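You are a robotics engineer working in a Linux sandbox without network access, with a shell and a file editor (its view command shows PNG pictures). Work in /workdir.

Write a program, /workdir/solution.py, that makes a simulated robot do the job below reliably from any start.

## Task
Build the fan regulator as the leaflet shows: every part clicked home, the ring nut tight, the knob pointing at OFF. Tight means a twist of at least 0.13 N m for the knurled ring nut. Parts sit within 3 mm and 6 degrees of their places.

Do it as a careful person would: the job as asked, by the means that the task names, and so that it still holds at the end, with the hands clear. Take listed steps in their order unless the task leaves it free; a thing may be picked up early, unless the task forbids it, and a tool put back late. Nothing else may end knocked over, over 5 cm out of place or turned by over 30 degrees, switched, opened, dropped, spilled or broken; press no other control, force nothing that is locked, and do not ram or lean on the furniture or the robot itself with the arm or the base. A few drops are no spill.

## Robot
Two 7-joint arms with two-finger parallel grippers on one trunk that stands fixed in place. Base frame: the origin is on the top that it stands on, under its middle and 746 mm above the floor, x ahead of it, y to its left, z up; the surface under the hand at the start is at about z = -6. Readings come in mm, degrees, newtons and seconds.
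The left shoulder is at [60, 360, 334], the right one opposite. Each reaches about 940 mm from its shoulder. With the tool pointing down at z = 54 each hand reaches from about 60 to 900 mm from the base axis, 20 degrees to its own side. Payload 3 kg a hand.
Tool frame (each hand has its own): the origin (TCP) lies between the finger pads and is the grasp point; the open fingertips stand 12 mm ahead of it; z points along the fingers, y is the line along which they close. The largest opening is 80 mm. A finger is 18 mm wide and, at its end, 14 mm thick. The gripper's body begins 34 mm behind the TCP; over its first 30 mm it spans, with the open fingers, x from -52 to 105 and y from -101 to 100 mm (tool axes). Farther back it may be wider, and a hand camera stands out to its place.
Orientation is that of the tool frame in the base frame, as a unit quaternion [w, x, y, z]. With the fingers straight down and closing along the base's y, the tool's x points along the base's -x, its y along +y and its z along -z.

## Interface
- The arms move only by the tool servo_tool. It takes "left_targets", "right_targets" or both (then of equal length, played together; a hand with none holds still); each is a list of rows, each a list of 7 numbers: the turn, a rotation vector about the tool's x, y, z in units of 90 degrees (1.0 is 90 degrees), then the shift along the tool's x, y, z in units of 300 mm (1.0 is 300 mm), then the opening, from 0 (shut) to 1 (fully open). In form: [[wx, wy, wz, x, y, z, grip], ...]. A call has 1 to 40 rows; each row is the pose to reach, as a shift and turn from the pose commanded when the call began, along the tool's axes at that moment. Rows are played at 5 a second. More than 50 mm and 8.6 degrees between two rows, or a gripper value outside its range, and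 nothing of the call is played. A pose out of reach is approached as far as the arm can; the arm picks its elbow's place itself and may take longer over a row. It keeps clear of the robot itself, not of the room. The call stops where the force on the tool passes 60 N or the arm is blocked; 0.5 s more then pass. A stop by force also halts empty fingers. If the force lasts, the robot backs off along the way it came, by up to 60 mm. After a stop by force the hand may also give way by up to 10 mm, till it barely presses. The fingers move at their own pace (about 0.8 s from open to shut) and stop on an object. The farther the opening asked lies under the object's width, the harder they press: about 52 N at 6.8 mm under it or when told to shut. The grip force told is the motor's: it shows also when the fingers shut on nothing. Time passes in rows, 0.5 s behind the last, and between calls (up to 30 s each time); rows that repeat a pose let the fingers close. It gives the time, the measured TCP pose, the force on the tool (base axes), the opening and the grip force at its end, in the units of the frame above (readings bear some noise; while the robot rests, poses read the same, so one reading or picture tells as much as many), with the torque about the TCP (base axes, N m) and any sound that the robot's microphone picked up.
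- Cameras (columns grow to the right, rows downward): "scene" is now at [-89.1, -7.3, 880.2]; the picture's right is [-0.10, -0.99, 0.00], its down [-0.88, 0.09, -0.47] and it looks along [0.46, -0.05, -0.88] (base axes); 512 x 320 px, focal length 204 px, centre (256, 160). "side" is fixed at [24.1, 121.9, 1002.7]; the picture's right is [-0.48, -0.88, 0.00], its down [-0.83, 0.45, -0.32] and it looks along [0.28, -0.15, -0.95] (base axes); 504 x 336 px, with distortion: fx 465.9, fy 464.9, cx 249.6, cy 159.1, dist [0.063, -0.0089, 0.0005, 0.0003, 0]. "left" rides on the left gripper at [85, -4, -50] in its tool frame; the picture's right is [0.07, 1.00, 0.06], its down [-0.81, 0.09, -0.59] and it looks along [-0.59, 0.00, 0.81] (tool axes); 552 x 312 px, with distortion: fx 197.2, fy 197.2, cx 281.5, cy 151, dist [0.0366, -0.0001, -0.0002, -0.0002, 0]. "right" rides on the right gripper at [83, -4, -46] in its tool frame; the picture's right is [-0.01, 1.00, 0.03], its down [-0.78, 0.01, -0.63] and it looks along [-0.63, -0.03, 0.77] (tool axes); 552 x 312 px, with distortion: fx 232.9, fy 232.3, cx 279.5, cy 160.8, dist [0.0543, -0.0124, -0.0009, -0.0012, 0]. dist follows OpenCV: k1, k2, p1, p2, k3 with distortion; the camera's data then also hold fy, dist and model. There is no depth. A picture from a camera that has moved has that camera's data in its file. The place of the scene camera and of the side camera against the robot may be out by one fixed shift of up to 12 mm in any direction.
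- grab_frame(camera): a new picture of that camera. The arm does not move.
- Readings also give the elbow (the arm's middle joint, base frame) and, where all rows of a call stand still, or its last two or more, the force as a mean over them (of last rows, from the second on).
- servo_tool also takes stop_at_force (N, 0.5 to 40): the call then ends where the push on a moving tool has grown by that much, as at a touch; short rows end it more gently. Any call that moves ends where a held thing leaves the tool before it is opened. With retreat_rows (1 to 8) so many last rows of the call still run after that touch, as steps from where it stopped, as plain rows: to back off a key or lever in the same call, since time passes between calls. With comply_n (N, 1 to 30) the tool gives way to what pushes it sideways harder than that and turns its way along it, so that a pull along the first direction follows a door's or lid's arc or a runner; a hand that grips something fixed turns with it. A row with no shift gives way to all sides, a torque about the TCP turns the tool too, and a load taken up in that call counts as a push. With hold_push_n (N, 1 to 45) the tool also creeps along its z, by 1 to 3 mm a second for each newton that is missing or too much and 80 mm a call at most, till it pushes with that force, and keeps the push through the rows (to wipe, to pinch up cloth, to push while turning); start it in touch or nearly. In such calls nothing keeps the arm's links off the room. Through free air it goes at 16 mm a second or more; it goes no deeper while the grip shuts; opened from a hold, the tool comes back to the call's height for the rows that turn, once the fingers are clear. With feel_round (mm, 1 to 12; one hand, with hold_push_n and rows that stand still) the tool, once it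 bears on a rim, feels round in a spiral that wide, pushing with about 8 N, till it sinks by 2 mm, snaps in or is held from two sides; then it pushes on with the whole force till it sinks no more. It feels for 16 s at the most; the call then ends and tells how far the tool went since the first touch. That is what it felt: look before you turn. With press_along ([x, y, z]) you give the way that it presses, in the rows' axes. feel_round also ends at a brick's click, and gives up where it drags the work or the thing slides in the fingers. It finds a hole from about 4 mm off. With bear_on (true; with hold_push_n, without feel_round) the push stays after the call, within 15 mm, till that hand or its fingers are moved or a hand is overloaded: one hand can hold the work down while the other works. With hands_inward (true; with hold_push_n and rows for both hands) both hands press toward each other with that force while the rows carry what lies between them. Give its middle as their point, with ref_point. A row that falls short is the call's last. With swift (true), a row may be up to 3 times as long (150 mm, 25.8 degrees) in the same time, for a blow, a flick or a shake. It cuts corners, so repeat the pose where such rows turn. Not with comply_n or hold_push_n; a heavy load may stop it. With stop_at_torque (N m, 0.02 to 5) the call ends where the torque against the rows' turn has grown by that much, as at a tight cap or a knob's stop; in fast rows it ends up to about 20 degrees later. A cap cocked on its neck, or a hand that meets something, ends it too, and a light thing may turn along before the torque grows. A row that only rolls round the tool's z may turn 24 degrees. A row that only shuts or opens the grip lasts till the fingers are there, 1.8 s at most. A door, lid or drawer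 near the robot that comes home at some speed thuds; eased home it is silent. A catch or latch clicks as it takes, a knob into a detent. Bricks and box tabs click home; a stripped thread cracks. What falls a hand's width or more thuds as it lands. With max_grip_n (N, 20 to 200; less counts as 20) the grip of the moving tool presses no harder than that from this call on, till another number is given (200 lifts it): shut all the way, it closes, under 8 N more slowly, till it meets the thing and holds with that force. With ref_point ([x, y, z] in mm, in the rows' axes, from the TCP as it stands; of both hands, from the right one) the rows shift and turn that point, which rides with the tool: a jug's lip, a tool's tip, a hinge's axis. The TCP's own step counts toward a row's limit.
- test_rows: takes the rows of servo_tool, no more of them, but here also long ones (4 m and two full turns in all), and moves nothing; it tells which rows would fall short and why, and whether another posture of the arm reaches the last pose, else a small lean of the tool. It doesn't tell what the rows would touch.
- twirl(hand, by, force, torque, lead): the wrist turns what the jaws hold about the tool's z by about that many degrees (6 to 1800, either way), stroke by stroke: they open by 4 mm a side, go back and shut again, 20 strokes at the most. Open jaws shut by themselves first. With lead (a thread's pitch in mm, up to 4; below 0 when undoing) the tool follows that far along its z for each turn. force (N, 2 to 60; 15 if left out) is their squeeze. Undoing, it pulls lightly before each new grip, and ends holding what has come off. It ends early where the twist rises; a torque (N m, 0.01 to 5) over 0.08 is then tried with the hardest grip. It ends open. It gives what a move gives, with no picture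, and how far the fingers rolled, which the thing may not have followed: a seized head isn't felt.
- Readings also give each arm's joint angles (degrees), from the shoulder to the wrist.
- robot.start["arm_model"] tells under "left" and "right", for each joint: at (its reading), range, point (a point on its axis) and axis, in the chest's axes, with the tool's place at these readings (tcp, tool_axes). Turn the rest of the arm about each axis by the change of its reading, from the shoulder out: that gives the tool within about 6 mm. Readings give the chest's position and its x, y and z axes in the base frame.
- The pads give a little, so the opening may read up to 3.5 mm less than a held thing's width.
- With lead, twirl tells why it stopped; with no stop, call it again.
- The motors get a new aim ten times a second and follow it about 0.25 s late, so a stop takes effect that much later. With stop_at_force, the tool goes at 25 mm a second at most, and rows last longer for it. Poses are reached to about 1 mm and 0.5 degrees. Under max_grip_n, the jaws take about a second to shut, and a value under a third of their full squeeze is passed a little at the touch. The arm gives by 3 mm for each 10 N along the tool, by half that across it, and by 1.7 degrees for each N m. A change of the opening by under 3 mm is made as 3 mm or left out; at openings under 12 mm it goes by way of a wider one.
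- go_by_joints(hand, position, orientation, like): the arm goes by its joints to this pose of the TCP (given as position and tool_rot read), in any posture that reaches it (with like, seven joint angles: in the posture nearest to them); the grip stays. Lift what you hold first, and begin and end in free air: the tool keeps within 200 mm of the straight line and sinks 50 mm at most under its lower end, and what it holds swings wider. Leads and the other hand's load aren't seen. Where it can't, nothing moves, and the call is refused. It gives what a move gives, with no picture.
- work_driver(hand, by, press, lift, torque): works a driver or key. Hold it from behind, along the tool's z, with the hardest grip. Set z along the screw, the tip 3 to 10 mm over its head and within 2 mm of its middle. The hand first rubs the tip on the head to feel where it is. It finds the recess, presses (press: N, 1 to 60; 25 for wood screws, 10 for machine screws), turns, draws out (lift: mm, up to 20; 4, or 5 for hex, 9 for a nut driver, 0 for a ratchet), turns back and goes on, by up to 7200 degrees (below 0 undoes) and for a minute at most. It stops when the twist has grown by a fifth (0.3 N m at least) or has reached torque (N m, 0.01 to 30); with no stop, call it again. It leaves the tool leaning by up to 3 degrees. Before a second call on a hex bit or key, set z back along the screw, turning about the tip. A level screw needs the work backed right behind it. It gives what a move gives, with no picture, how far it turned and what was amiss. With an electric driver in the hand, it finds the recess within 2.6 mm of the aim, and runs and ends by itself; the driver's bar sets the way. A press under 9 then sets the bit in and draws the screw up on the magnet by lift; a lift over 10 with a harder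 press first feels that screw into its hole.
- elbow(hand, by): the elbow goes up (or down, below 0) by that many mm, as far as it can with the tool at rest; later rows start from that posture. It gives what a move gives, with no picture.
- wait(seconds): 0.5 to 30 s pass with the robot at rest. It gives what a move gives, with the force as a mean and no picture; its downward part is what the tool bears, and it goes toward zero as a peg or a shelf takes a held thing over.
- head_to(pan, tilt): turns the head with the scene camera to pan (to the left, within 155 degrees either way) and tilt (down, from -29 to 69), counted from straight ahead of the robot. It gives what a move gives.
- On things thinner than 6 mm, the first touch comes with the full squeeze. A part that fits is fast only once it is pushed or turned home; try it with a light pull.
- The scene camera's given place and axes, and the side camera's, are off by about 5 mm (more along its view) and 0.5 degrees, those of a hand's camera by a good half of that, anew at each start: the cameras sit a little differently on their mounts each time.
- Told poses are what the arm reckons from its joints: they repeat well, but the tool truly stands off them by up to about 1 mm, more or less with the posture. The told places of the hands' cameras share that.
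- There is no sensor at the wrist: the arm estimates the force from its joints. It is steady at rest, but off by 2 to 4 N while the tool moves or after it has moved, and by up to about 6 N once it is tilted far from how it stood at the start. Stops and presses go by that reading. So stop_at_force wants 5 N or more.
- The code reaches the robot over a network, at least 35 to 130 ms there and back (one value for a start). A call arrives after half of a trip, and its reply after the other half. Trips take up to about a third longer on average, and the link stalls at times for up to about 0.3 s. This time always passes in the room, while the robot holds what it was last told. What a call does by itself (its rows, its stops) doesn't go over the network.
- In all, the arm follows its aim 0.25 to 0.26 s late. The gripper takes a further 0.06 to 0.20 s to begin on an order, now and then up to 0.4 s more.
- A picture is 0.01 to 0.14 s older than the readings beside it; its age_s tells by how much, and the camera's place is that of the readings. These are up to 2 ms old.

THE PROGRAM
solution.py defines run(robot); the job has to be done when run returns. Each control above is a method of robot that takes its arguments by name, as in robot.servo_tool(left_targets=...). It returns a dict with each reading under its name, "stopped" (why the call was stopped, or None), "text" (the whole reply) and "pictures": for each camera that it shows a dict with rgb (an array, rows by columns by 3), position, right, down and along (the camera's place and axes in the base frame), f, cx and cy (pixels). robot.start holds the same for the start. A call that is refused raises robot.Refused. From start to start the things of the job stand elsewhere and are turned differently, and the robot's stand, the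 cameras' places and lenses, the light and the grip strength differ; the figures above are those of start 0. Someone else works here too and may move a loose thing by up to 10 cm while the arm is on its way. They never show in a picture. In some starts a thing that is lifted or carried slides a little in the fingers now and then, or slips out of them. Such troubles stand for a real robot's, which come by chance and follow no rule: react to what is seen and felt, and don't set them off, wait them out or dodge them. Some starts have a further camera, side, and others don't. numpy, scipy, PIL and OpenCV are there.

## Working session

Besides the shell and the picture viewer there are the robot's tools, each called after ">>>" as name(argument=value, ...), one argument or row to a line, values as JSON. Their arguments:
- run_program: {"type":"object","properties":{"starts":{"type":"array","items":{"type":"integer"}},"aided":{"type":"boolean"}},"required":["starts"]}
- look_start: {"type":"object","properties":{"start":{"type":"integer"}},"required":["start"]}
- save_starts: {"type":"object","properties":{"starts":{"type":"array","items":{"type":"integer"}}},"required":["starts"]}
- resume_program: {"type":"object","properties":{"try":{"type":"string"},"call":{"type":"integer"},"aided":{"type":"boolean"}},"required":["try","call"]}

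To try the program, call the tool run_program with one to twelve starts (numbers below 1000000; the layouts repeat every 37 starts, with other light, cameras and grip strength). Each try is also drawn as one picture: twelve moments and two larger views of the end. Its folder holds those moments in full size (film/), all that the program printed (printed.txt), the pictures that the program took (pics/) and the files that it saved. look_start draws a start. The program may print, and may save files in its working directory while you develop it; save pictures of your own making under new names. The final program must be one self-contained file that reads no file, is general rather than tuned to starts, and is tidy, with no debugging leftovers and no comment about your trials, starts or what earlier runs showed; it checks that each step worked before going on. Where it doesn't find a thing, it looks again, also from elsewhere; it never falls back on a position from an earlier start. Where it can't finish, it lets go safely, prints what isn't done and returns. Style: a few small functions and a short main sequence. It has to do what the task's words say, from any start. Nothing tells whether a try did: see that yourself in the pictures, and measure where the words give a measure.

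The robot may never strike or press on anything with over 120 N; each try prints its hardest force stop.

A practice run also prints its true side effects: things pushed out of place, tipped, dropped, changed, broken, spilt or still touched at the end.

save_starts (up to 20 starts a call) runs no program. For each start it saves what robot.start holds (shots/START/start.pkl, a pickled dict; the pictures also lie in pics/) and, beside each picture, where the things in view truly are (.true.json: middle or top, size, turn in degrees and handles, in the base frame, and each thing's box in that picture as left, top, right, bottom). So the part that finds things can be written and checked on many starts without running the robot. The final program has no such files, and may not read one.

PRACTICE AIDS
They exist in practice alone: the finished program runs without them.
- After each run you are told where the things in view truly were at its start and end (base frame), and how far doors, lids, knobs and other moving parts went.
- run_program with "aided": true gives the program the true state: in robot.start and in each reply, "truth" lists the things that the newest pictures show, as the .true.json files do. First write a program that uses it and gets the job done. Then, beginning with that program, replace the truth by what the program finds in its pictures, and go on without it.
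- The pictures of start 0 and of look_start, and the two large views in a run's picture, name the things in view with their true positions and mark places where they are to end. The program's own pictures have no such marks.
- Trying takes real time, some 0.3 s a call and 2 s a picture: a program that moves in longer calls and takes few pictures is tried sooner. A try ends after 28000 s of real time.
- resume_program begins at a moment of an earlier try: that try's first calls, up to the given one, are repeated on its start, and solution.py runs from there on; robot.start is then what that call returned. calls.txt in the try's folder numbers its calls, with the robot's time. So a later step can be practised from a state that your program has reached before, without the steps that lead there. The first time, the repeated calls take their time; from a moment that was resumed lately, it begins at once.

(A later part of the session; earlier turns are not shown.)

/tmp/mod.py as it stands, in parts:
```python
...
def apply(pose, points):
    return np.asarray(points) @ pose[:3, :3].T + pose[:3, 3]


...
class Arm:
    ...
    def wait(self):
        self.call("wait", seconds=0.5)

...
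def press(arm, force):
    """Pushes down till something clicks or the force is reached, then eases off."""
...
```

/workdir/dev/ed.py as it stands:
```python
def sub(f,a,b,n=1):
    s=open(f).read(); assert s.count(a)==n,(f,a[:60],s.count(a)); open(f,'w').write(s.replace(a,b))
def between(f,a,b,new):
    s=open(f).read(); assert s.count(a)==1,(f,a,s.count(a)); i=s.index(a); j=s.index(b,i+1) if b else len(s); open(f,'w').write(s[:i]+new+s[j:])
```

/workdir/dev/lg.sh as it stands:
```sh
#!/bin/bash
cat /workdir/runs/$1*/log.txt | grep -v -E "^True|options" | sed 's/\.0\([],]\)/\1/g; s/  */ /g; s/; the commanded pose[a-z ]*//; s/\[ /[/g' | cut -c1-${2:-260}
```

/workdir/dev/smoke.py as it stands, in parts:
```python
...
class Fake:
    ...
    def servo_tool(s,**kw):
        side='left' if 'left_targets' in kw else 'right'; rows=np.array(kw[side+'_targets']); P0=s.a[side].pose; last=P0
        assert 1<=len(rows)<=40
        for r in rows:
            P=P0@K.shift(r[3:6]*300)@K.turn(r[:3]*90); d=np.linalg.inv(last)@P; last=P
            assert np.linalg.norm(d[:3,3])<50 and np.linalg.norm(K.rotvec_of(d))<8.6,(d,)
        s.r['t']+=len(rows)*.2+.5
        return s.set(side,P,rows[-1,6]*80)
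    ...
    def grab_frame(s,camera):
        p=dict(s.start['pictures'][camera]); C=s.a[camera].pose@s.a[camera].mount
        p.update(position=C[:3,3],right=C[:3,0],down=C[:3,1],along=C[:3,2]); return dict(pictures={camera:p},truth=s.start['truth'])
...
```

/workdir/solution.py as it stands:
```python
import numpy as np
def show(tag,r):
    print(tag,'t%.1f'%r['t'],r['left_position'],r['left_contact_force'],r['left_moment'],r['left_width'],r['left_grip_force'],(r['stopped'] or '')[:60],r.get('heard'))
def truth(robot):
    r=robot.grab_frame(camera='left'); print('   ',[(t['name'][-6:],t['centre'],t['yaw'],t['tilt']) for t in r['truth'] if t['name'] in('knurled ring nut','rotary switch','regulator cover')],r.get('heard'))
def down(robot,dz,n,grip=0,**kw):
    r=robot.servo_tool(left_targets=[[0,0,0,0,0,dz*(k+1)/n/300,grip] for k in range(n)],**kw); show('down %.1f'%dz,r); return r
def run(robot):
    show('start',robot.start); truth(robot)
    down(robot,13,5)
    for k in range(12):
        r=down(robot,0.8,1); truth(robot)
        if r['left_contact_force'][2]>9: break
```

```bash
cd /workdir/dev && cat > x_nut.py <<'E'
import numpy as np
from scipy.spatial.transform import Rotation as Ro
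f=open('log.txt','w')
def log(*a): print(*a,file=f,flush=True)
S={}
def pose(r):
    w,x,y,z=r['left_tool_rot']; return np.array(r['left_position']),Ro.from_quat([x,y,z,w])
def go(robot,p,R,step,grip=0,**kw):
    p0,R0=pose(S['r']); d=R0.inv().apply(p-p0); w=(R0.inv()*R).as_rotvec(degrees=True)
    n=int(max(np.linalg.norm(d)/step,np.linalg.norm(w)/8))+1
    S['r']=r=robot.servo_tool(left_targets=[[*(w*(k+1)/n/90),*(d*(k+1)/n/300),grip] for k in range(n)],**kw); return r
def run(robot):
    S['r']=robot.start; top,R0=pose(robot.start); rng=np.random.default_rng(0); Z=np.array([0,0,1.])
    top=top-10*Z-[0.4,0.2,0]
    for k in range(48):
        step,grip=[(2.4,200),(0.6,200),(2.4,20),(0.6,20)][k%4]
        if k%4==0: yaw=rng.uniform(-60,100); off=np.r_[rng.uniform(-.7,.7,2),0]
        R=R0*Ro.from_rotvec([0,0,yaw],degrees=True)
        go(robot,top+off,R,5,max_grip_n=grip); go(robot,top+off,R,5)
        if abs(S['r']['left_joint angles'][2])>25: S['r']=robot.elbow(hand='left',by=100); go(robot,top+off,R,5)
        r=go(robot,top+off-15*Z,R,step,stop_at_force=6); h=r.get('heard'); out=[k,step,grip,round(yaw),np.round(r['left_position']-top,1),r['left_contact_force'],r['left_grip_force'],r['left_width'],h]
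        if h:
            for _ in range(8):
                r=go(robot,pose(r)[0]-2.5*Z,R,1.5)
                if r.get('heard') or r['left_contact_force'][2]>40: break
            out+=['press',r['left_contact_force'][2],r['left_position'][2],r.get('heard')]
            for _ in range(3):
                if r['left_contact_force'][2]>6: r=go(robot,pose(r)[0]+0.3*(r['left_contact_force'][2]-3)*Z,R,2)
        S['r']=r=robot.twirl(hand='left',by=-720,lead=-1.4,force=30); out+=['undo',r.get('fingers rolled'),(r['stopped'] or '')[:20],r.get('heard'),r['left_width']]
        log(*out)
        if 'come off' not in (r['stopped'] or ''): break
        r=go(robot,top,pose(r)[1],3)
        if k%4==3:
            r=robot.grab_frame(camera='left'); log('   ',[(t['name'][-6:],t['centre'],t['yaw'],t['tilt']) for t in r['truth'] if t['name'] in('knurled ring nut','rotary switch')])
E
cp x_nut.py ../solution.py
```

```text
(no output)
```

>>> resume_program(
  try="030_start18",
  call=940,
  aided=true,
)

```text
start 18: the program ran to its end; ended at 1678 s after 16 calls; force stops 0; side effects: fr switch is still touched; picture: runs/032_start18/film.png
truly, at the start (base frame, mm): dial plate middle [372.0, -157.0, 22.0], turned 165.0 degrees; circuit board middle [458.0, 314.0, 23.0], turned 89.0 degrees; rotary switch middle [397.0, 345.0, 21.0], turned -51.0 degrees; large capacitor middle [513.0, 368.0, 14.0], turned 147.0 degrees; medium capacitor middle [338.0, 163.0, 13.0], turned 75.0 degrees; small capacitor middle [461.0, 80.0, 12.0], turned -108.0 degrees; ceramic resistor middle [228.0, -71.0, 13.0], turned -3.0 degrees; terminal block middle [306.0, 184.0, 13.0], turned -137.0 degrees; regulator cover middle [368.0, -19.0, 25.0], turned 79.0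 degrees; knurled ring nut middle [162.0, -205.0, 1.0], turned 96.0 degrees; regulator knob middle [222.0, -26.0, 17.0], turned 42.0 degrees; fan regulator leaflet middle [618.0, 58.0, 130.0], turned -100.0 degrees; regulator base middle [380.0, 122.0, 18.0], turned -102.0 degrees; regulator kit board middle [371.0, 124.0, 8.0], turned -102.0 degrees; yellow link lead middle [413.0, 611.0, -1.0]
truly, at the end (base frame, mm): dial plate middle [381.0, 122.0, 48.0], turned -103.0 degrees; rotary switch middle [381.0, 121.0, 46.0], turned -102.0 degrees; regulator cover middle [381.0, 121.0, 33.0], turned -102.0 degrees; knurled ring nut middle [381.0, 121.0, 63.0], turned 95.0 degrees; regulator knob middle [222.0, -26.0, 17.0], turned 42.0 degrees; regulator base middle [381.0, 121.0, 18.0], turned -102.0 degrees; regulator kit board middle [371.0, 124.0, 8.0], turned -102.0 degrees; fan regulator leaflet middle [618.0, 58.0, 130.0], turned -100.0 degrees
```

```bash
cd /workdir/dev && ./lg.sh 032 200
```

```text
0 2.4 200 42 [-0.4 -0.2 -7.6] [-2.2, 2.4, 2.9] 67.9 20.8 None undo -334.0 it has come off its None 20.8
1 0.6 200 42 [-0.3 -1. -6.3] [-0.2, 0.9, -0.2] 64.3 20.5 None undo -551.0 it has come off its None 20.8
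2 2.4 20 42 [0.5 -2.4 1.9] [-3.9, 0.3, 3.9] 0.9 0.0 None undo 0.0 the jaws are shut, a None 0.0
```

```bash
cd /workdir/dev && python - <<'E'
from ed import *
sub('x_nut.py',"[(2.4,200),(0.6,200),(2.4,20),(0.6,20)][k%4]","[(2.4,200),(0.6,200),(5,200),(1.2,200)][k%4]")
sub('x_nut.py',"        r=go(robot,top,pose(r)[1],3)\n","""        low=pose(r); r=go(robot,top,pose(r)[1],3)
        for _ in range(3):
            if r['left_width']<15:
                log('  lost',r['stopped'],r.get('heard')); go(robot,top,low[1],3,grip=0.5); go(robot,top,low[1],3,grip=0.5); go(robot,top-8*Z,low[1],3,grip=0.5); S['r']=r=robot.twirl(hand='left',by=-720,lead=-1.4,force=30); r=go(robot,top,pose(r)[1],3)
""")
E
cp x_nut.py ../solution.py
```

```text
(no output)
```

>>> resume_program(
  try="030_start18",
  call=940,
  aided=true,
)

```text
start 18: the program ran to its end; ended at 1649 s after 13 calls; force stops 0; side effects: the hand isn't clear of fr nut; picture: runs/033_start18/film.png
truly, at the start (base frame, mm): dial plate middle [372.0, -157.0, 22.0], turned 165.0 degrees; circuit board middle [458.0, 314.0, 23.0], turned 89.0 degrees; rotary switch middle [397.0, 345.0, 21.0], turned -51.0 degrees; large capacitor middle [513.0, 368.0, 14.0], turned 147.0 degrees; medium capacitor middle [338.0, 163.0, 13.0], turned 75.0 degrees; small capacitor middle [461.0, 80.0, 12.0], turned -108.0 degrees; ceramic resistor middle [228.0, -71.0, 13.0], turned -3.0 degrees; terminal block middle [306.0, 184.0, 13.0], turned -137.0 degrees; regulator cover middle [368.0, -19.0, 25.0], turned 79.0 degrees; knurled ring nut middle [162.0, -205.0, 1.0], turned 96.0 degrees; regulator knob middle [222.0, -26.0, 17.0], turned 42.0 degrees; fan regulator leaflet middle [618.0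, 58.0, 130.0], turned -100.0 degrees; regulator base middle [380.0, 122.0, 18.0], turned -102.0 degrees; regulator kit board middle [371.0, 124.0, 8.0], turned -102.0 degrees; yellow link lead middle [413.0, 611.0, -1.0]
truly, at the end (base frame, mm): dial plate middle [381.0, 122.0, 48.0], turned -101.0 degrees; rotary switch middle [381.0, 122.0, 48.0], turned -102.0 degrees; regulator cover middle [381.0, 122.0, 33.0], turned -101.0 degrees; knurled ring nut middle [381.0, 122.0, 64.0], turned 101.0 degrees; regulator knob middle [222.0, -26.0, 17.0], turned 42.0 degrees; regulator base middle [381.0, 122.0, 18.0], turned -102.0 degrees; regulator kit board middle [371.0, 124.0, 8.0], turned -102.0 degrees; fan regulator leaflet middle [618.0, 58.0, 130.0], turned -100.0 degrees
```

```bash
cd /workdir/dev && ./lg.sh 033 200 | sed 's/it has come off its/off/; s/None/-/g'
```

```text
0 2.4 200 42 [0.3 -0.6 -6.6] [-1.9, -0.2, 7.5] 67.5 20.8 pop press 41.0 72.8 - undo -453.0 - 33.7
```

```bash
cd /workdir/dev && python - <<'E'
from ed import *
sub('x_nut.py',"        if h:\n","        if h:\n            r=go(robot,pose(r)[0]+3*Z,R,1.5); out+=['lift',r['left_position'][2],r.get('heard')]\n")
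sub('x_nut.py',"        if 'come off' not in (r['stopped'] or ''): break\n","""        for _ in range(3):
            if 'come off' not in (r['stopped'] or ''):
                S['r']=r=robot.twirl(hand='left',by=-720,lead=-1.4,force=30); log('  again',r.get('fingers rolled'),(r['stopped'] or '')[:20],r.get('heard'),r['left_width'])
""")
sub('x_nut.py',"r=go(robot,top,pose(r)[1],3)\n        for","r=go(robot,top,pose(r)[1],3); r.get('heard') and log('  rise',r['heard'])\n        for")
sub('x_nut.py',"range(48)","range(32)")
E
cp x_nut.py ../solution.py
```

```text
(no output)
```

>>> resume_program(
  try="030_start18",
  call=940,
  aided=true,
)

```text
start 18: the program ran to its end; ended at 2980 s after 248 calls; force stops 0; side effects: fr nut is still touched; picture: runs/034_start18/film.png
truly, at the start (base frame, mm): dial plate middle [372.0, -157.0, 22.0], turned 165.0 degrees; circuit board middle [458.0, 314.0, 23.0], turned 89.0 degrees; rotary switch middle [397.0, 345.0, 21.0], turned -51.0 degrees; large capacitor middle [513.0, 368.0, 14.0], turned 147.0 degrees; medium capacitor middle [338.0, 163.0, 13.0], turned 75.0 degrees; small capacitor middle [461.0, 80.0, 12.0], turned -108.0 degrees; ceramic resistor middle [228.0, -71.0, 13.0], turned -3.0 degrees; terminal block middle [306.0, 184.0, 13.0], turned -137.0 degrees; regulator cover middle [368.0, -19.0, 25.0], turned 79.0 degrees; knurled ring nut middle [162.0, -205.0, 1.0], turned 96.0 degrees; regulator knob middle [222.0, -26.0, 17.0], turned 42.0 degrees; fan regulator leaflet middle [618.0, 58.0, 130.0], turned -100.0 degrees; regulator base middle [380.0, 122.0, 18.0], turned -102.0 degrees; regulator kit board middle [371.0, 124.0, 8.0], turned -102.0 degrees;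 yellow link lead middle [413.0, 611.0, -1.0]
truly, at the end (base frame, mm): dial plate middle [381.0, 122.0, 49.0], turned -101.0 degrees; rotary switch middle [381.0, 122.0, 48.0], turned 78.0 degrees; regulator cover middle [381.0, 123.0, 34.0], turned -101.0 degrees; knurled ring nut middle [383.0, 121.0, 68.0], turned 58.0 degrees; regulator knob middle [222.0, -26.0, 17.0], turned 42.0 degrees; regulator base middle [381.0, 122.0, 18.0], turned -101.0 degrees; regulator kit board middle [371.0, 124.0, 8.0], turned -102.0 degrees; fan regulator leaflet middle [618.0, 58.0, 130.0], turned -100.0 degrees
```

```bash
cd /workdir/dev && ./lg.sh 034 200 | sed 's/it has come off its/off/; s/None/-/g; s/ 200 / /' | head -60
```

```text
0 2.4 42 [0.3 -0.6 -6.6] [-1.9, -0.2, 7.5] 67.5 20.8 pop lift 76.2 - press 40.2 73.1 - undo -472.0 - 33.7
 again -363.0 - 32.7
 again -245.0 off - 20.8
1 0.6 42 [0.3 -1. -4.7] [-2.6, 0.8, 0.2] 64.8 20.1 - undo -720.0 off - 19.8
2 5 42 [-1.2 -1.2 -2. ] [-1.5, -1.2, 1.1] 66.5 19.1 - undo -191.0 off - 19.1
3 1.2 42 [0.6 -0.6 0.2] [-1.9, 2.5, 0.8] 68.1 19.1 - undo -161.0 off - 19.1
 [('switch', [381, 122, 48], -101, 1), ('ng nut', [382, 120, 67], -93, 0)]
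4 2.4 -57 [0.8 0.7 -2.7] [-0.9, 0.4, 1.8] 67.4 19.1 - undo -270.0 off - 19.8
5 0.6 -57 [1. 0.5 -2.9] [-1.1, 1.3, 1] 66.2 19.1 - undo -270.0 off - 19.8
6 5 -57 [0.5 0.5 -3. ] [-1, 1.5, 0.3] 67.4 19.1 - undo -171.0 off pop 19.1
7 1.2 -57 [0.2 0.7 -1. ] [-1, 0.6, 0] 68.0 19.1 - undo -270.0 off - 19.8
 [('switch', [382, 122, 51], -150, 1), ('ng nut', [382, 122, 68], 43, 1)]
8 2.4 37 [0.2 0. 0.6] [-0.5, 1, -1.6] 66.8 19.1 - undo -450.0 off - 20.1
9 0.6 37 [0.8 -0.8 -0.2] [-1.8, -0.2, 0.6] 68.1 20.1 - undo -180.0 off - 20.5
10 5 37 [0.6 -0.7 0.6] [-0.6, 2.5, -0.5] 65.0 20.1 - undo -160.0 off - 19.8
11 1.2 37 [0.3 0.2 0.1] [-1.6, 1.2, -1.3] 67.3 19.1 - undo -401.0 off - 19.8
 [('switch', [381, 123, 48], 78, 1), ('ng nut', [380, 125, 67], 179, 6)]
12 2.4 90 [-0.1 0. 0.4] [0.5, 0.3, 1] 66.8 19.1 - undo -161.0 off - 19.1
13 0.6 90 [-0. 0.3 -0.2] [-1.3, 1.5, -1.4] 67.8 19.1 - undo -161.0 off - 19.1
14 5 90 [-0.2 -0.1 0.4] [-1.5, 0.7, 0.5] 68.1 19.1 - undo -161.0 off - 19.1
15 1.2 90 [-0.1 -0.2 0. ] [-0.6, 2.8, -1.2] 68.1 19.1 - undo -161.0 off - 19.1
 [('switch', [381, 122, 48], 78, 1), ('ng nut', [383, 120, 67], -48, 3)]
16 2.4 77 [-0. 0. 0.2] [-2.3, 0.7, -0.8] 68.1 19.1 - undo -161.0 off - 19.1
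17 0.6 77 [-0. -0.1 0.1] [-0.3, 0.4, 0.9] 68.2 19.1 - undo -161.0 off - 19.1
18 5 77 [-0.1 0.5 0.5] [-1.8, 1.8, -0.5] 68.1 19.1 - undo -161.0 off - 19.1
19 1.2 77 [0.3 0.3 0.3] [-0.8, 2.9, -0.3] 68.4 19.1 - undo -161.0 the grip shut on not - 4.3
 again -360.0 off - 4.0
 lost - -
 lost - -
 [('switch', [382, 123, 52], 7, 1), ('ng nut', [382, 123, 68], -100, 1)]
20 2.4 -32 [0.4 0.3 -0.7] [-0.4, -0.6, 0.5] 66.8 19.1 - undo -110.0 off - 19.8
21 0.6 -32 [0.4 -0.6 -0.9] [-0.6, -0.4, 1.6] 68.1 19.1 - undo -530.0 off - 19.8
22 5 -32 [0.2 -0.9 0.1] [0, -0.2, 0.6] 68.3 19.8 - undo -110.0 off - 19.8
23 1.2 -32 [0.5 -0.3 -0.3] [-1.7, 2.4, 0.6] 66.6 19.5 - undo -110.0 off - 19.8
 [('switch', [382, 123, 52], 68, 2), ('ng nut', [382, 123, 68], -50, 2)]
24 2.4 -12 [0.3 -0.9 -0.6] [-1, 1.2, 3.1] 67.1 19.5 - undo -130.0 off - 19.8
25 0.6 -12 [-0.3 -0.3 -0.7] [-1, 2.6, -0.4] 67.6 19.1 - undo -130.0 off - 19.8
26 5 -12 [-0.3 -1.3 -0.8] [-0.3, 3.6, 2.6] 67.5 19.1 - undo -130.0 off - 19.8
27 1.2 -12 [0.1 -1. -0.6] [-1.3, -0.5, 1.2] 67.9 19.1 - undo -385.0 off pop 19.1
 [('switch', [381, 121, 50], -178, 9), ('ng nut', [380, 124, 66], -167, 9)]
28 2.4 -40 [-0.1 0.5 0.7] [0.3, -0.2, 1.1] 68.1 19.1 - undo -60.0 off pop 19.5
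29 0.6 -40 [-0. 0.8 -0.2] [0.3, 0.9, 1.8] 67.8 19.1 - undo -290.0 off - 19.8
30 5 -40 [-0. -0.3 -4.1] [-1.3, 0.8, 1.7] 67.4 19.1 - undo -340.0 - 31.4
 again -190.0 off - 19.5
31 1.2 -40 [0.2 -0.4 -2.3] [0, -0.5, 0.4] 67.4 19.1 - undo -101.0 off - 20.5
 [('switch', [381, 122, 48], 78, 0), ('ng nut', [383, 121, 68], 58, 1)]
```

```bash
cd /workdir/dev && python - <<'E'
s=open('x_nut.py').read()
i=s.index("        if h:\n")
s=s[:i]+'''        log(*out); break
    def T(tag):
        r=robot.grab_frame(camera='left'); log(tag,S['r']['left_position'][2],S['r']['left_contact_force'][2],[(t['name'][-6:],t['foot_top_z'],t['yaw'],t['tilt']) for t in r['truth'] if t['name'] in('knurled ring nut','rotary switch','regulator cover')],S['r'].get('heard'),r.get('heard'))
    T('popped')
    for lift in (3,4.5,6):
        go(robot,np.r_[pose(S['r'])[0][:2],74.6+lift],R,1.5); T('lifted')
        for _ in range(12):
            r=go(robot,pose(S['r'])[0]-2.5*Z,R,1.5); log('   ',r['left_position'],r['left_contact_force'],r.get('heard'))
            if r.get('heard') or r['left_contact_force'][2]>40: break
        h=r.get('heard'); T('pressed')
        for _ in range(3):
            if r['left_contact_force'][2]>6: r=go(robot,pose(r)[0]+0.3*(r['left_contact_force'][2]-3)*Z,R,2)
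        if h: break
    S['r']=r=robot.twirl(hand='left',by=150,lead=1.4,force=30,torque=0.25); T('twirled')
'''
open('../solution.py','w').write(s); open('x2.py','w').write(s)
E
```

```text
(no output)
```

>>> resume_program(
  try="030_start18",
  call=940,
  aided=true,
)

```text
start 18: the program ran to its end; ended at 1621 s after 47 calls; force stops 0; side effects: the hand isn't clear of fr nut; picture: runs/035_start18/film.png
truly, at the start (base frame, mm): dial plate middle [372.0, -157.0, 22.0], turned 165.0 degrees; circuit board middle [458.0, 314.0, 23.0], turned 89.0 degrees; rotary switch middle [397.0, 345.0, 21.0], turned -51.0 degrees; large capacitor middle [513.0, 368.0, 14.0], turned 147.0 degrees; medium capacitor middle [338.0, 163.0, 13.0], turned 75.0 degrees; small capacitor middle [461.0, 80.0, 12.0], turned -108.0 degrees; ceramic resistor middle [228.0, -71.0, 13.0], turned -3.0 degrees; terminal block middle [306.0, 184.0, 13.0], turned -137.0 degrees; regulator cover middle [368.0, -19.0, 25.0], turned 79.0 degrees; knurled ring nut middle [162.0, -205.0, 1.0], turned 96.0 degrees; regulator knob middle [222.0, -26.0, 17.0], turned 42.0 degrees; fan regulator leaflet middle [618.0, 58.0, 130.0], turned -100.0 degrees; regulator base middle [380.0, 122.0, 18.0], turned -102.0 degrees; regulator kit board middle [371.0, 124.0, 8.0], turned -102.0 degrees; yellow link lead middle [413.0, 611.0, -1.0]
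truly, at the end (base frame, mm): dial plate middle [382.0, 122.0, 48.0], turned -101.0 degrees; rotary switch middle [381.0, 122.0, 46.0], turned -103.0 degrees; regulator cover middle [382.0, 122.0, 33.0], turned -102.0 degrees; knurled ring nut middle [381.0, 122.0, 62.0], turned -54.0 degrees; regulator knob middle [222.0, -26.0, 17.0], turned 42.0 degrees; regulator base middle [382.0, 122.0, 18.0], turned -102.0 degrees; regulator kit board middle [371.0, 124.0, 8.0], turned -102.0 degrees; fan regulator leaflet middle [618.0, 58.0, 130.0], turned -100.0 degrees
```

```bash
cd /workdir/dev && ./lg.sh 035 200 | sed 's/it has come off its/off/; s/None/-/g; s/ 200 / /' | head -60
```

```text
0 2.4 42 [0.3 -0.6 -6.6] [-1.9, -0.2, 7.5] 67.5 20.8 pop
popped 74.7 7.5 [('switch', [23, 72], -102, 1), (' cover', [16, 49], -102, 0), ('ng nut', [60, 68], 98, 1)] pop -
lifted 76.7 2.1 [('switch', [25, 74], -102, 0), (' cover', [16, 49], -102, 0), ('ng nut', [62, 69], 98, 0)] - -
 [381.9, 122.2, 74.7] [-1.8, 2.9, 2.1] -
 [382.1, 121.9, 74.5] [-2.6, 1.8, 7.2] -
 [381.7, 121.5, 74.6] [-0.5, 3.1, 13.4] -
 [382.1, 121.9, 74.2] [-3.3, 1.8, 20.8] -
 [381.8, 121.7, 73.1] [-7, 4.8, 24.2] -
 [381.9, 121.6, 73.1] [-10.6, 5.8, 30.7] -
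 [381.9, 121.6, 72.9] [-12.2, 5.3, 39.4] -
 [382, 121, 72.6] [-14.1, 7.6, 45.7] -
pressed 72.6 45.7 [('switch', [22, 71], -102, 0), (' cover', [16, 49], -102, 0), ('ng nut', [59, 66], 97, 0)] - -
lifted 76.2 -1.2 [('switch', [26, 75], -103, 0), (' cover', [16, 49], -102, 0), ('ng nut', [63, 70], 97, 0)] - -
 [381.4, 122.1, 74.8] [0.4, 1, 0.4] -
 [381.5, 122.3, 73.9] [-1.9, 1.1, 3.1] -
 [381.9, 122.2, 73.8] [-1.7, 3.6, 11.8] -
 [382.4, 121.9, 73.5] [-3, 4.7, 16.9] -
 [382.3, 120.9, 73.4] [-7.7, 3.1, 25.6] -
 [382.1, 121.5, 72.4] [-10.7, 5.7, 29.9] -
 [382.1, 121.5, 72.3] [-12.2, 5.4, 36.8] -
 [382.2, 121.4, 72.3] [-12.8, 5.3, 41.6] -
pressed 72.3 41.6 [('switch', [22, 71], -102, 0), (' cover', [16, 49], -102, 0), ('ng nut', [59, 66], 96, 0)] - -
lifted 78.4 -2.4 [('switch', [27, 77], -102, 0), (' cover', [18, 51], -102, 0), ('ng nut', [65, 72], 97, 0)] - -
 [381.5, 122, 76.8] [-1.2, 0.4, -0.4] -
 [382.1, 122, 74.2] [-1.1, -0.8, -1.4] -
 [381.8, 121.1, 74] [-3.6, 3.3, 3.4] -
 [382.3, 121.4, 73.8] [-3.7, 1.7, 12] -
 [382.6, 121.2, 73.6] [-5.1, 2.9, 17.3] -
 [382.4, 120.9, 73.3] [-7.2, 2.9, 24.1] -
 [382, 121.3, 72.5] [-10, 5.3, 29.8] -
 [382, 121.3, 72.4] [-12.1, 4.3, 35.7] -
 [382.1, 121.1, 72.4] [-11.7, 5.2, 40.9] -
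pressed 72.4 40.9 [('switch', [22, 71], -102, 0), (' cover', [16, 49], -102, 0), ('ng nut', [59, 66], 96, 0)] - -
twirled 72.2 0.0 [('switch', [22, 71], -103, 0), (' cover', [16, 49], -102, 0), ('ng nut', [59, 66], -54, 0)] - -
```

```bash
cd /workdir/dev && python - <<'E'
s=open('x2.py').read()
i=s.index("    for lift in (3,4.5,6):\n")
s=s[:i]+'''    def press(grip,limit):
        for _ in range(14):
            r=go(robot,pose(S['r'])[0]-2.5*Z,R,1.5,grip=grip); log('   ',r['left_position'],r['left_contact_force'],r.get('heard'))
            if r.get('heard') or r['left_contact_force'][2]>limit: break
        h=r.get('heard'); T('pressed')
        for _ in range(3):
            if r['left_contact_force'][2]>6: r=go(robot,pose(r)[0]+0.3*(r['left_contact_force'][2]-3)*Z,R,2,grip=grip); h=h or r.get('heard')
        T('eased'); return h
    here=pose(S['r'])[0]
    go(robot,here,R,2,grip=0.45); T('open')
    S['r']=robot.wait(seconds=3); T('wait')
    go(robot,here,R,2,grip=0); T('shut')
    if press(0,36): return
    go(robot,pose(S['r'])[0],R,2,grip=0.45); T('open')
    go(robot,here+20*Z,R,8,grip=0.45); go(robot,here+20*Z,R,8); go(robot,here,R,2.5,stop_at_force=6)
    press(0,45)
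'''
open('../solution.py','w').write(s); open('x3.py','w').write(s)
E
```

```text
(no output)
```

>>> resume_program(
  try="030_start18",
  call=940,
  aided=true,
)

```text
start 18: the program ran to its end; ended at 1604 s after 34 calls; force stops 0; side effects: fr switch is still touched; picture: runs/036_start18/film.png
truly, at the start (base frame, mm): dial plate middle [372.0, -157.0, 22.0], turned 165.0 degrees; circuit board middle [458.0, 314.0, 23.0], turned 89.0 degrees; rotary switch middle [397.0, 345.0, 21.0], turned -51.0 degrees; large capacitor middle [513.0, 368.0, 14.0], turned 147.0 degrees; medium capacitor middle [338.0, 163.0, 13.0], turned 75.0 degrees; small capacitor middle [461.0, 80.0, 12.0], turned -108.0 degrees; ceramic resistor middle [228.0, -71.0, 13.0], turned -3.0 degrees; terminal block middle [306.0, 184.0, 13.0], turned -137.0 degrees; regulator cover middle [368.0, -19.0, 25.0], turned 79.0 degrees; knurled ring nut middle [162.0, -205.0, 1.0], turned 96.0 degrees; regulator knob middle [222.0, -26.0, 17.0], turned 42.0 degrees; fan regulator leaflet middle [618.0, 58.0, 130.0], turned -100.0 degrees; regulator base middle [380.0, 122.0, 18.0], turned -102.0 degrees; regulator kit board middle [371.0, 124.0, 8.0], turned -102.0 degrees; yellow link lead middle [413.0, 611.0, -1.0]
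truly, at the end (base frame, mm): dial plate middle [382.0, 122.0, 48.0], turned -101.0 degrees; rotary switch middle [381.0, 122.0, 46.0], turned -102.0 degrees; regulator cover middle [381.0, 122.0, 33.0], turned -102.0 degrees; knurled ring nut middle [381.0, 122.0, 63.0], turned 98.0 degrees; regulator knob middle [222.0, -26.0, 17.0], turned 42.0 degrees; regulator base middle [381.0, 122.0, 18.0], turned -102.0 degrees; regulator kit board middle [371.0, 124.0, 8.0], turned -102.0 degrees; fan regulator leaflet middle [618.0, 58.0, 130.0], turned -100.0 degrees
```

```bash
cd /workdir/dev && ./lg.sh 036 200 | sed 's/it has come off its/off/; s/None/-/g; s/ 200 / /' | head -60
```

```text
0 2.4 42 [0.3 -0.6 -6.6] [-1.9, -0.2, 7.5] 67.5 20.8 pop
popped 74.7 7.5 [('switch', [23, 72], -102, 1), (' cover', [16, 49], -102, 0), ('ng nut', [60, 68], 98, 1)] pop -
open 74.0 0.9 [('switch', [23, 72], -102, 0), (' cover', [16, 49], -102, 0), ('ng nut', [60, 68], 98, 0)] - -
wait 74.0 0.8 [('switch', [23, 72], -102, 0), (' cover', [16, 49], -102, 0), ('ng nut', [60, 68], 98, 0)] - -
shut 74.1 1.3 [('switch', [23, 72], -102, 1), (' cover', [16, 49], -102, 0), ('ng nut', [60, 68], 98, 1)] - -
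 [382.2, 122.2, 73.9] [-2.4, 1.5, 6.8] -
 [382.3, 121.8, 73.8] [-2.9, 0.7, 11] -
 [382.1, 121.4, 73.3] [-3.6, 2.6, 18.1] -
 [382.1, 121.6, 73.1] [-4.1, 2.8, 23.2] -
 [382, 121.3, 72.2] [-6.3, 3.2, 29.2] -
 [382.1, 121.1, 72.1] [-8.7, 6.1, 35.4] -
 [382.2, 121, 72.1] [-11.1, 8.3, 40.4] -
pressed 72.1 40.4 [('switch', [22, 71], -102, 0), (' cover', [16, 49], -102, 0), ('ng nut', [59, 66], 98, 1)] - -
eased 72.4 5.7 [('switch', [22, 71], -102, 1), (' cover', [16, 49], -102, 0), ('ng nut', [59, 67], 98, 1)] - -
open 71.6 0.5 [('switch', [22, 71], -102, 0), (' cover', [16, 49], -102, 0), ('ng nut', [59, 66], 98, 0)] - -
 [382.8, 121.5, 83.2] [-1.4, 2.8, 12.2] -
 [382.8, 121.4, 83.1] [-2.6, 4, 17.2] -
 [382.9, 121.4, 83.1] [-3.5, 4.3, 22.3] -
 [382.9, 121.4, 83.1] [-5.8, 3.1, 29.6] snap
pressed 83.1 29.6 [('switch', [22, 71], -102, 0), (' cover', [16, 49], -102, 0), ('ng nut', [59, 66], 98, 0)] snap -
eased 83.3 4.2 [('switch', [22, 71], -102, 0), (' cover', [16, 49], -102, 0), ('ng nut', [59, 66], 98, 0)] - -
```

```bash
cd /workdir/dev && python - <<'E'
s=open('x2.py').read()
i=s.index("    for k in range(32):\n")
s=s[:i]+'''    def T(tag):
        r=robot.grab_frame(camera='left'); log(' ',tag,S['r']['left_position'][2],S['r']['left_contact_force'][2],S['r']['left_width'],[(t['centre'][:2],t['foot_top_z'],t['yaw'],t['tilt']) for t in r['truth'] if t['name'] in('knurled ring nut','rotary switch')],S['r'].get('heard') or '',S['r'].get('fingers rolled',''),(S['r']['stopped'] or '')[:16])
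    for k in range(8):
        yaw=rng.uniform(-60,100); off=np.r_[rng.uniform(-.7,.7,2),0]*(1+k/5)
        R=R0*Ro.from_rotvec([0,0,yaw],degrees=True)
        go(robot,top+off,R,5); go(robot,top+off,R,5)
        if abs(S['r']['left_joint angles'][2])>25: S['r']=robot.elbow(hand='left',by=100); go(robot,top+off,R,5)
        log(k,round(yaw),off.round(1)); go(robot,top+off-4.5*Z,R,2,stop_at_force=6); T('low')
        go(robot,pose(S['r'])[0],R,2,grip=0.42); T('dropped')
        go(robot,top+off-8*Z,R,2,grip=0.42)
        S['r']=robot.twirl(hand='left',by=600,lead=1.4,force=30,torque=0.25); T('twirled')
        for _ in range(4):
            S['r']=r=robot.twirl(hand='left',by=-720,lead=-1.4,force=30); T('undone')
            if 'come off' in (r['stopped'] or ''):
                r=go(robot,top,pose(r)[1],3); T('up')
                if r['left_width']>15: break
                go(robot,top,pose(r)[1],3,grip=.42); go(robot,top-8*Z,pose(r)[1],3,grip=.42)
        if 'pop' in open('log.txt').read(): break
'''
open('../solution.py','w').write(s); open('x4.py','w').write(s)
E
```

```text
(no output)
```

>>> resume_program(
  try="030_start18",
  call=940,
  aided=true,
)

```text
start 18: the program ran to its end; ended at 1793 s after 41 calls; force stops 0; side effects: fr nut is still touched; picture: runs/037_start18/film.png
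truly, at the start (base frame, mm): dial plate middle [372.0, -157.0, 22.0], turned 165.0 degrees; circuit board middle [458.0, 314.0, 23.0], turned 89.0 degrees; rotary switch middle [397.0, 345.0, 21.0], turned -51.0 degrees; large capacitor middle [513.0, 368.0, 14.0], turned 147.0 degrees; medium capacitor middle [338.0, 163.0, 13.0], turned 75.0 degrees; small capacitor middle [461.0, 80.0, 12.0], turned -108.0 degrees; ceramic resistor middle [228.0, -71.0, 13.0], turned -3.0 degrees; terminal block middle [306.0, 184.0, 13.0], turned -137.0 degrees; regulator cover middle [368.0, -19.0, 25.0], turned 79.0 degrees; knurled ring nut middle [162.0, -205.0, 1.0], turned 96.0 degrees; regulator knob middle [222.0, -26.0, 17.0], turned 42.0 degrees; fan regulator leaflet middle [618.0, 58.0, 130.0], turned -100.0 degrees; regulator base middle [380.0, 122.0, 18.0], turned -102.0 degrees; regulator kit board middle [371.0, 124.0, 8.0], turned -102.0 degrees; yellow link lead middle [413.0, 611.0, -1.0]
truly, at the end (base frame, mm): dial plate middle [382.0, 121.0, 51.0], turned 75.0 degrees; rotary switch middle [381.0, 121.0, 51.0], turned 78.0 degrees; regulator cover middle [381.0, 120.0, 36.0], turned 78.0 degrees; knurled ring nut middle [381.0, 123.0, 69.0], turned 88.0 degrees; regulator knob middle [222.0, -26.0, 17.0], turned 42.0 degrees; regulator base middle [381.0, 119.0, 21.0], turned 78.0 degrees; regulator kit board middle [371.0, 124.0, 8.0], turned -102.0 degrees; fan regulator leaflet middle [618.0, 58.0, 130.0], turned -100.0 degrees
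```

```bash
cd /workdir/dev && ./lg.sh 037 200 | sed 's/it has come off/off/; s/None/-/g; s/, /,/g' | head -50
```

```text
0 42 [-0.3 -0.6 0. ]
 low 76.7 0.5 20.8 [([381,123],[22,71],-102,0),([382,122],[62,70],99,1)] 
 dropped 76.5 0.9 33.7 [([381,122],[22,71],-102,0),([381,122],[59,66],93,0)] 
 twirled 70.5 0.0 33.7 [([381,122],[22,71],-103,0),([381,122],[57,64],-152,0)] 600.0 
 undone 78.6 -1.2 19.8 [([380,123],[22,71],-102,0),([380,123],[65,73],-161,1)] -720.0 off 
 up 81.2 -1.3 19.5 [([380,123],[22,71],-102,0),([383,122],[67,75],-161,1)] 
1 -57 [0.5 0.7 0. ]
 low 76.5 0.6 19.5 [([380,123],[22,71],-102,0),([383,123],[63,70],179,1)] 
 dropped 76.5 1.1 33.3 [([380,123],[22,71],-102,0),([380,123],[59,66],178,0)] 
 twirled 71.1 0.8 31.7 [([380,123],[22,71],-102,0),([380,123],[57,64],-62,0)] 600.0 
 undone 77.2 -1.8 19.8 [([380,123],[27,76],-102,0),([380,123],[63,70],-112,0)] -310.0 off 
 up 81.7 -2.0 19.5 [([382,122],[32,81],-102,0),([382,122],[68,75],-112,0)] 
2 37 [0.4 0.1 0. ]
 low 79.0 0.2 19.5 [([383,123],[29,78],94,0),([383,123],[65,72],84,0)] stopped in row 3
 dropped 79.1 -0.2 33.3 [([383,123],[29,78],94,0),([383,123],[65,72],84,0)] 
 twirled 74.2 3.5 20.1 [([383,122],[25,78],77,8),([381,123],[60,71],138,8)] pop 305.0 off 
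 undone 86.1 -2.8 19.8 [([381,120],[26,76],78,3),([382,120],[69,77],88,2)] -670.0 off 
 up 82.1 0.5 19.5 [([381,121],[26,77],77,5),([381,123],[65,73],88,2)] 
```

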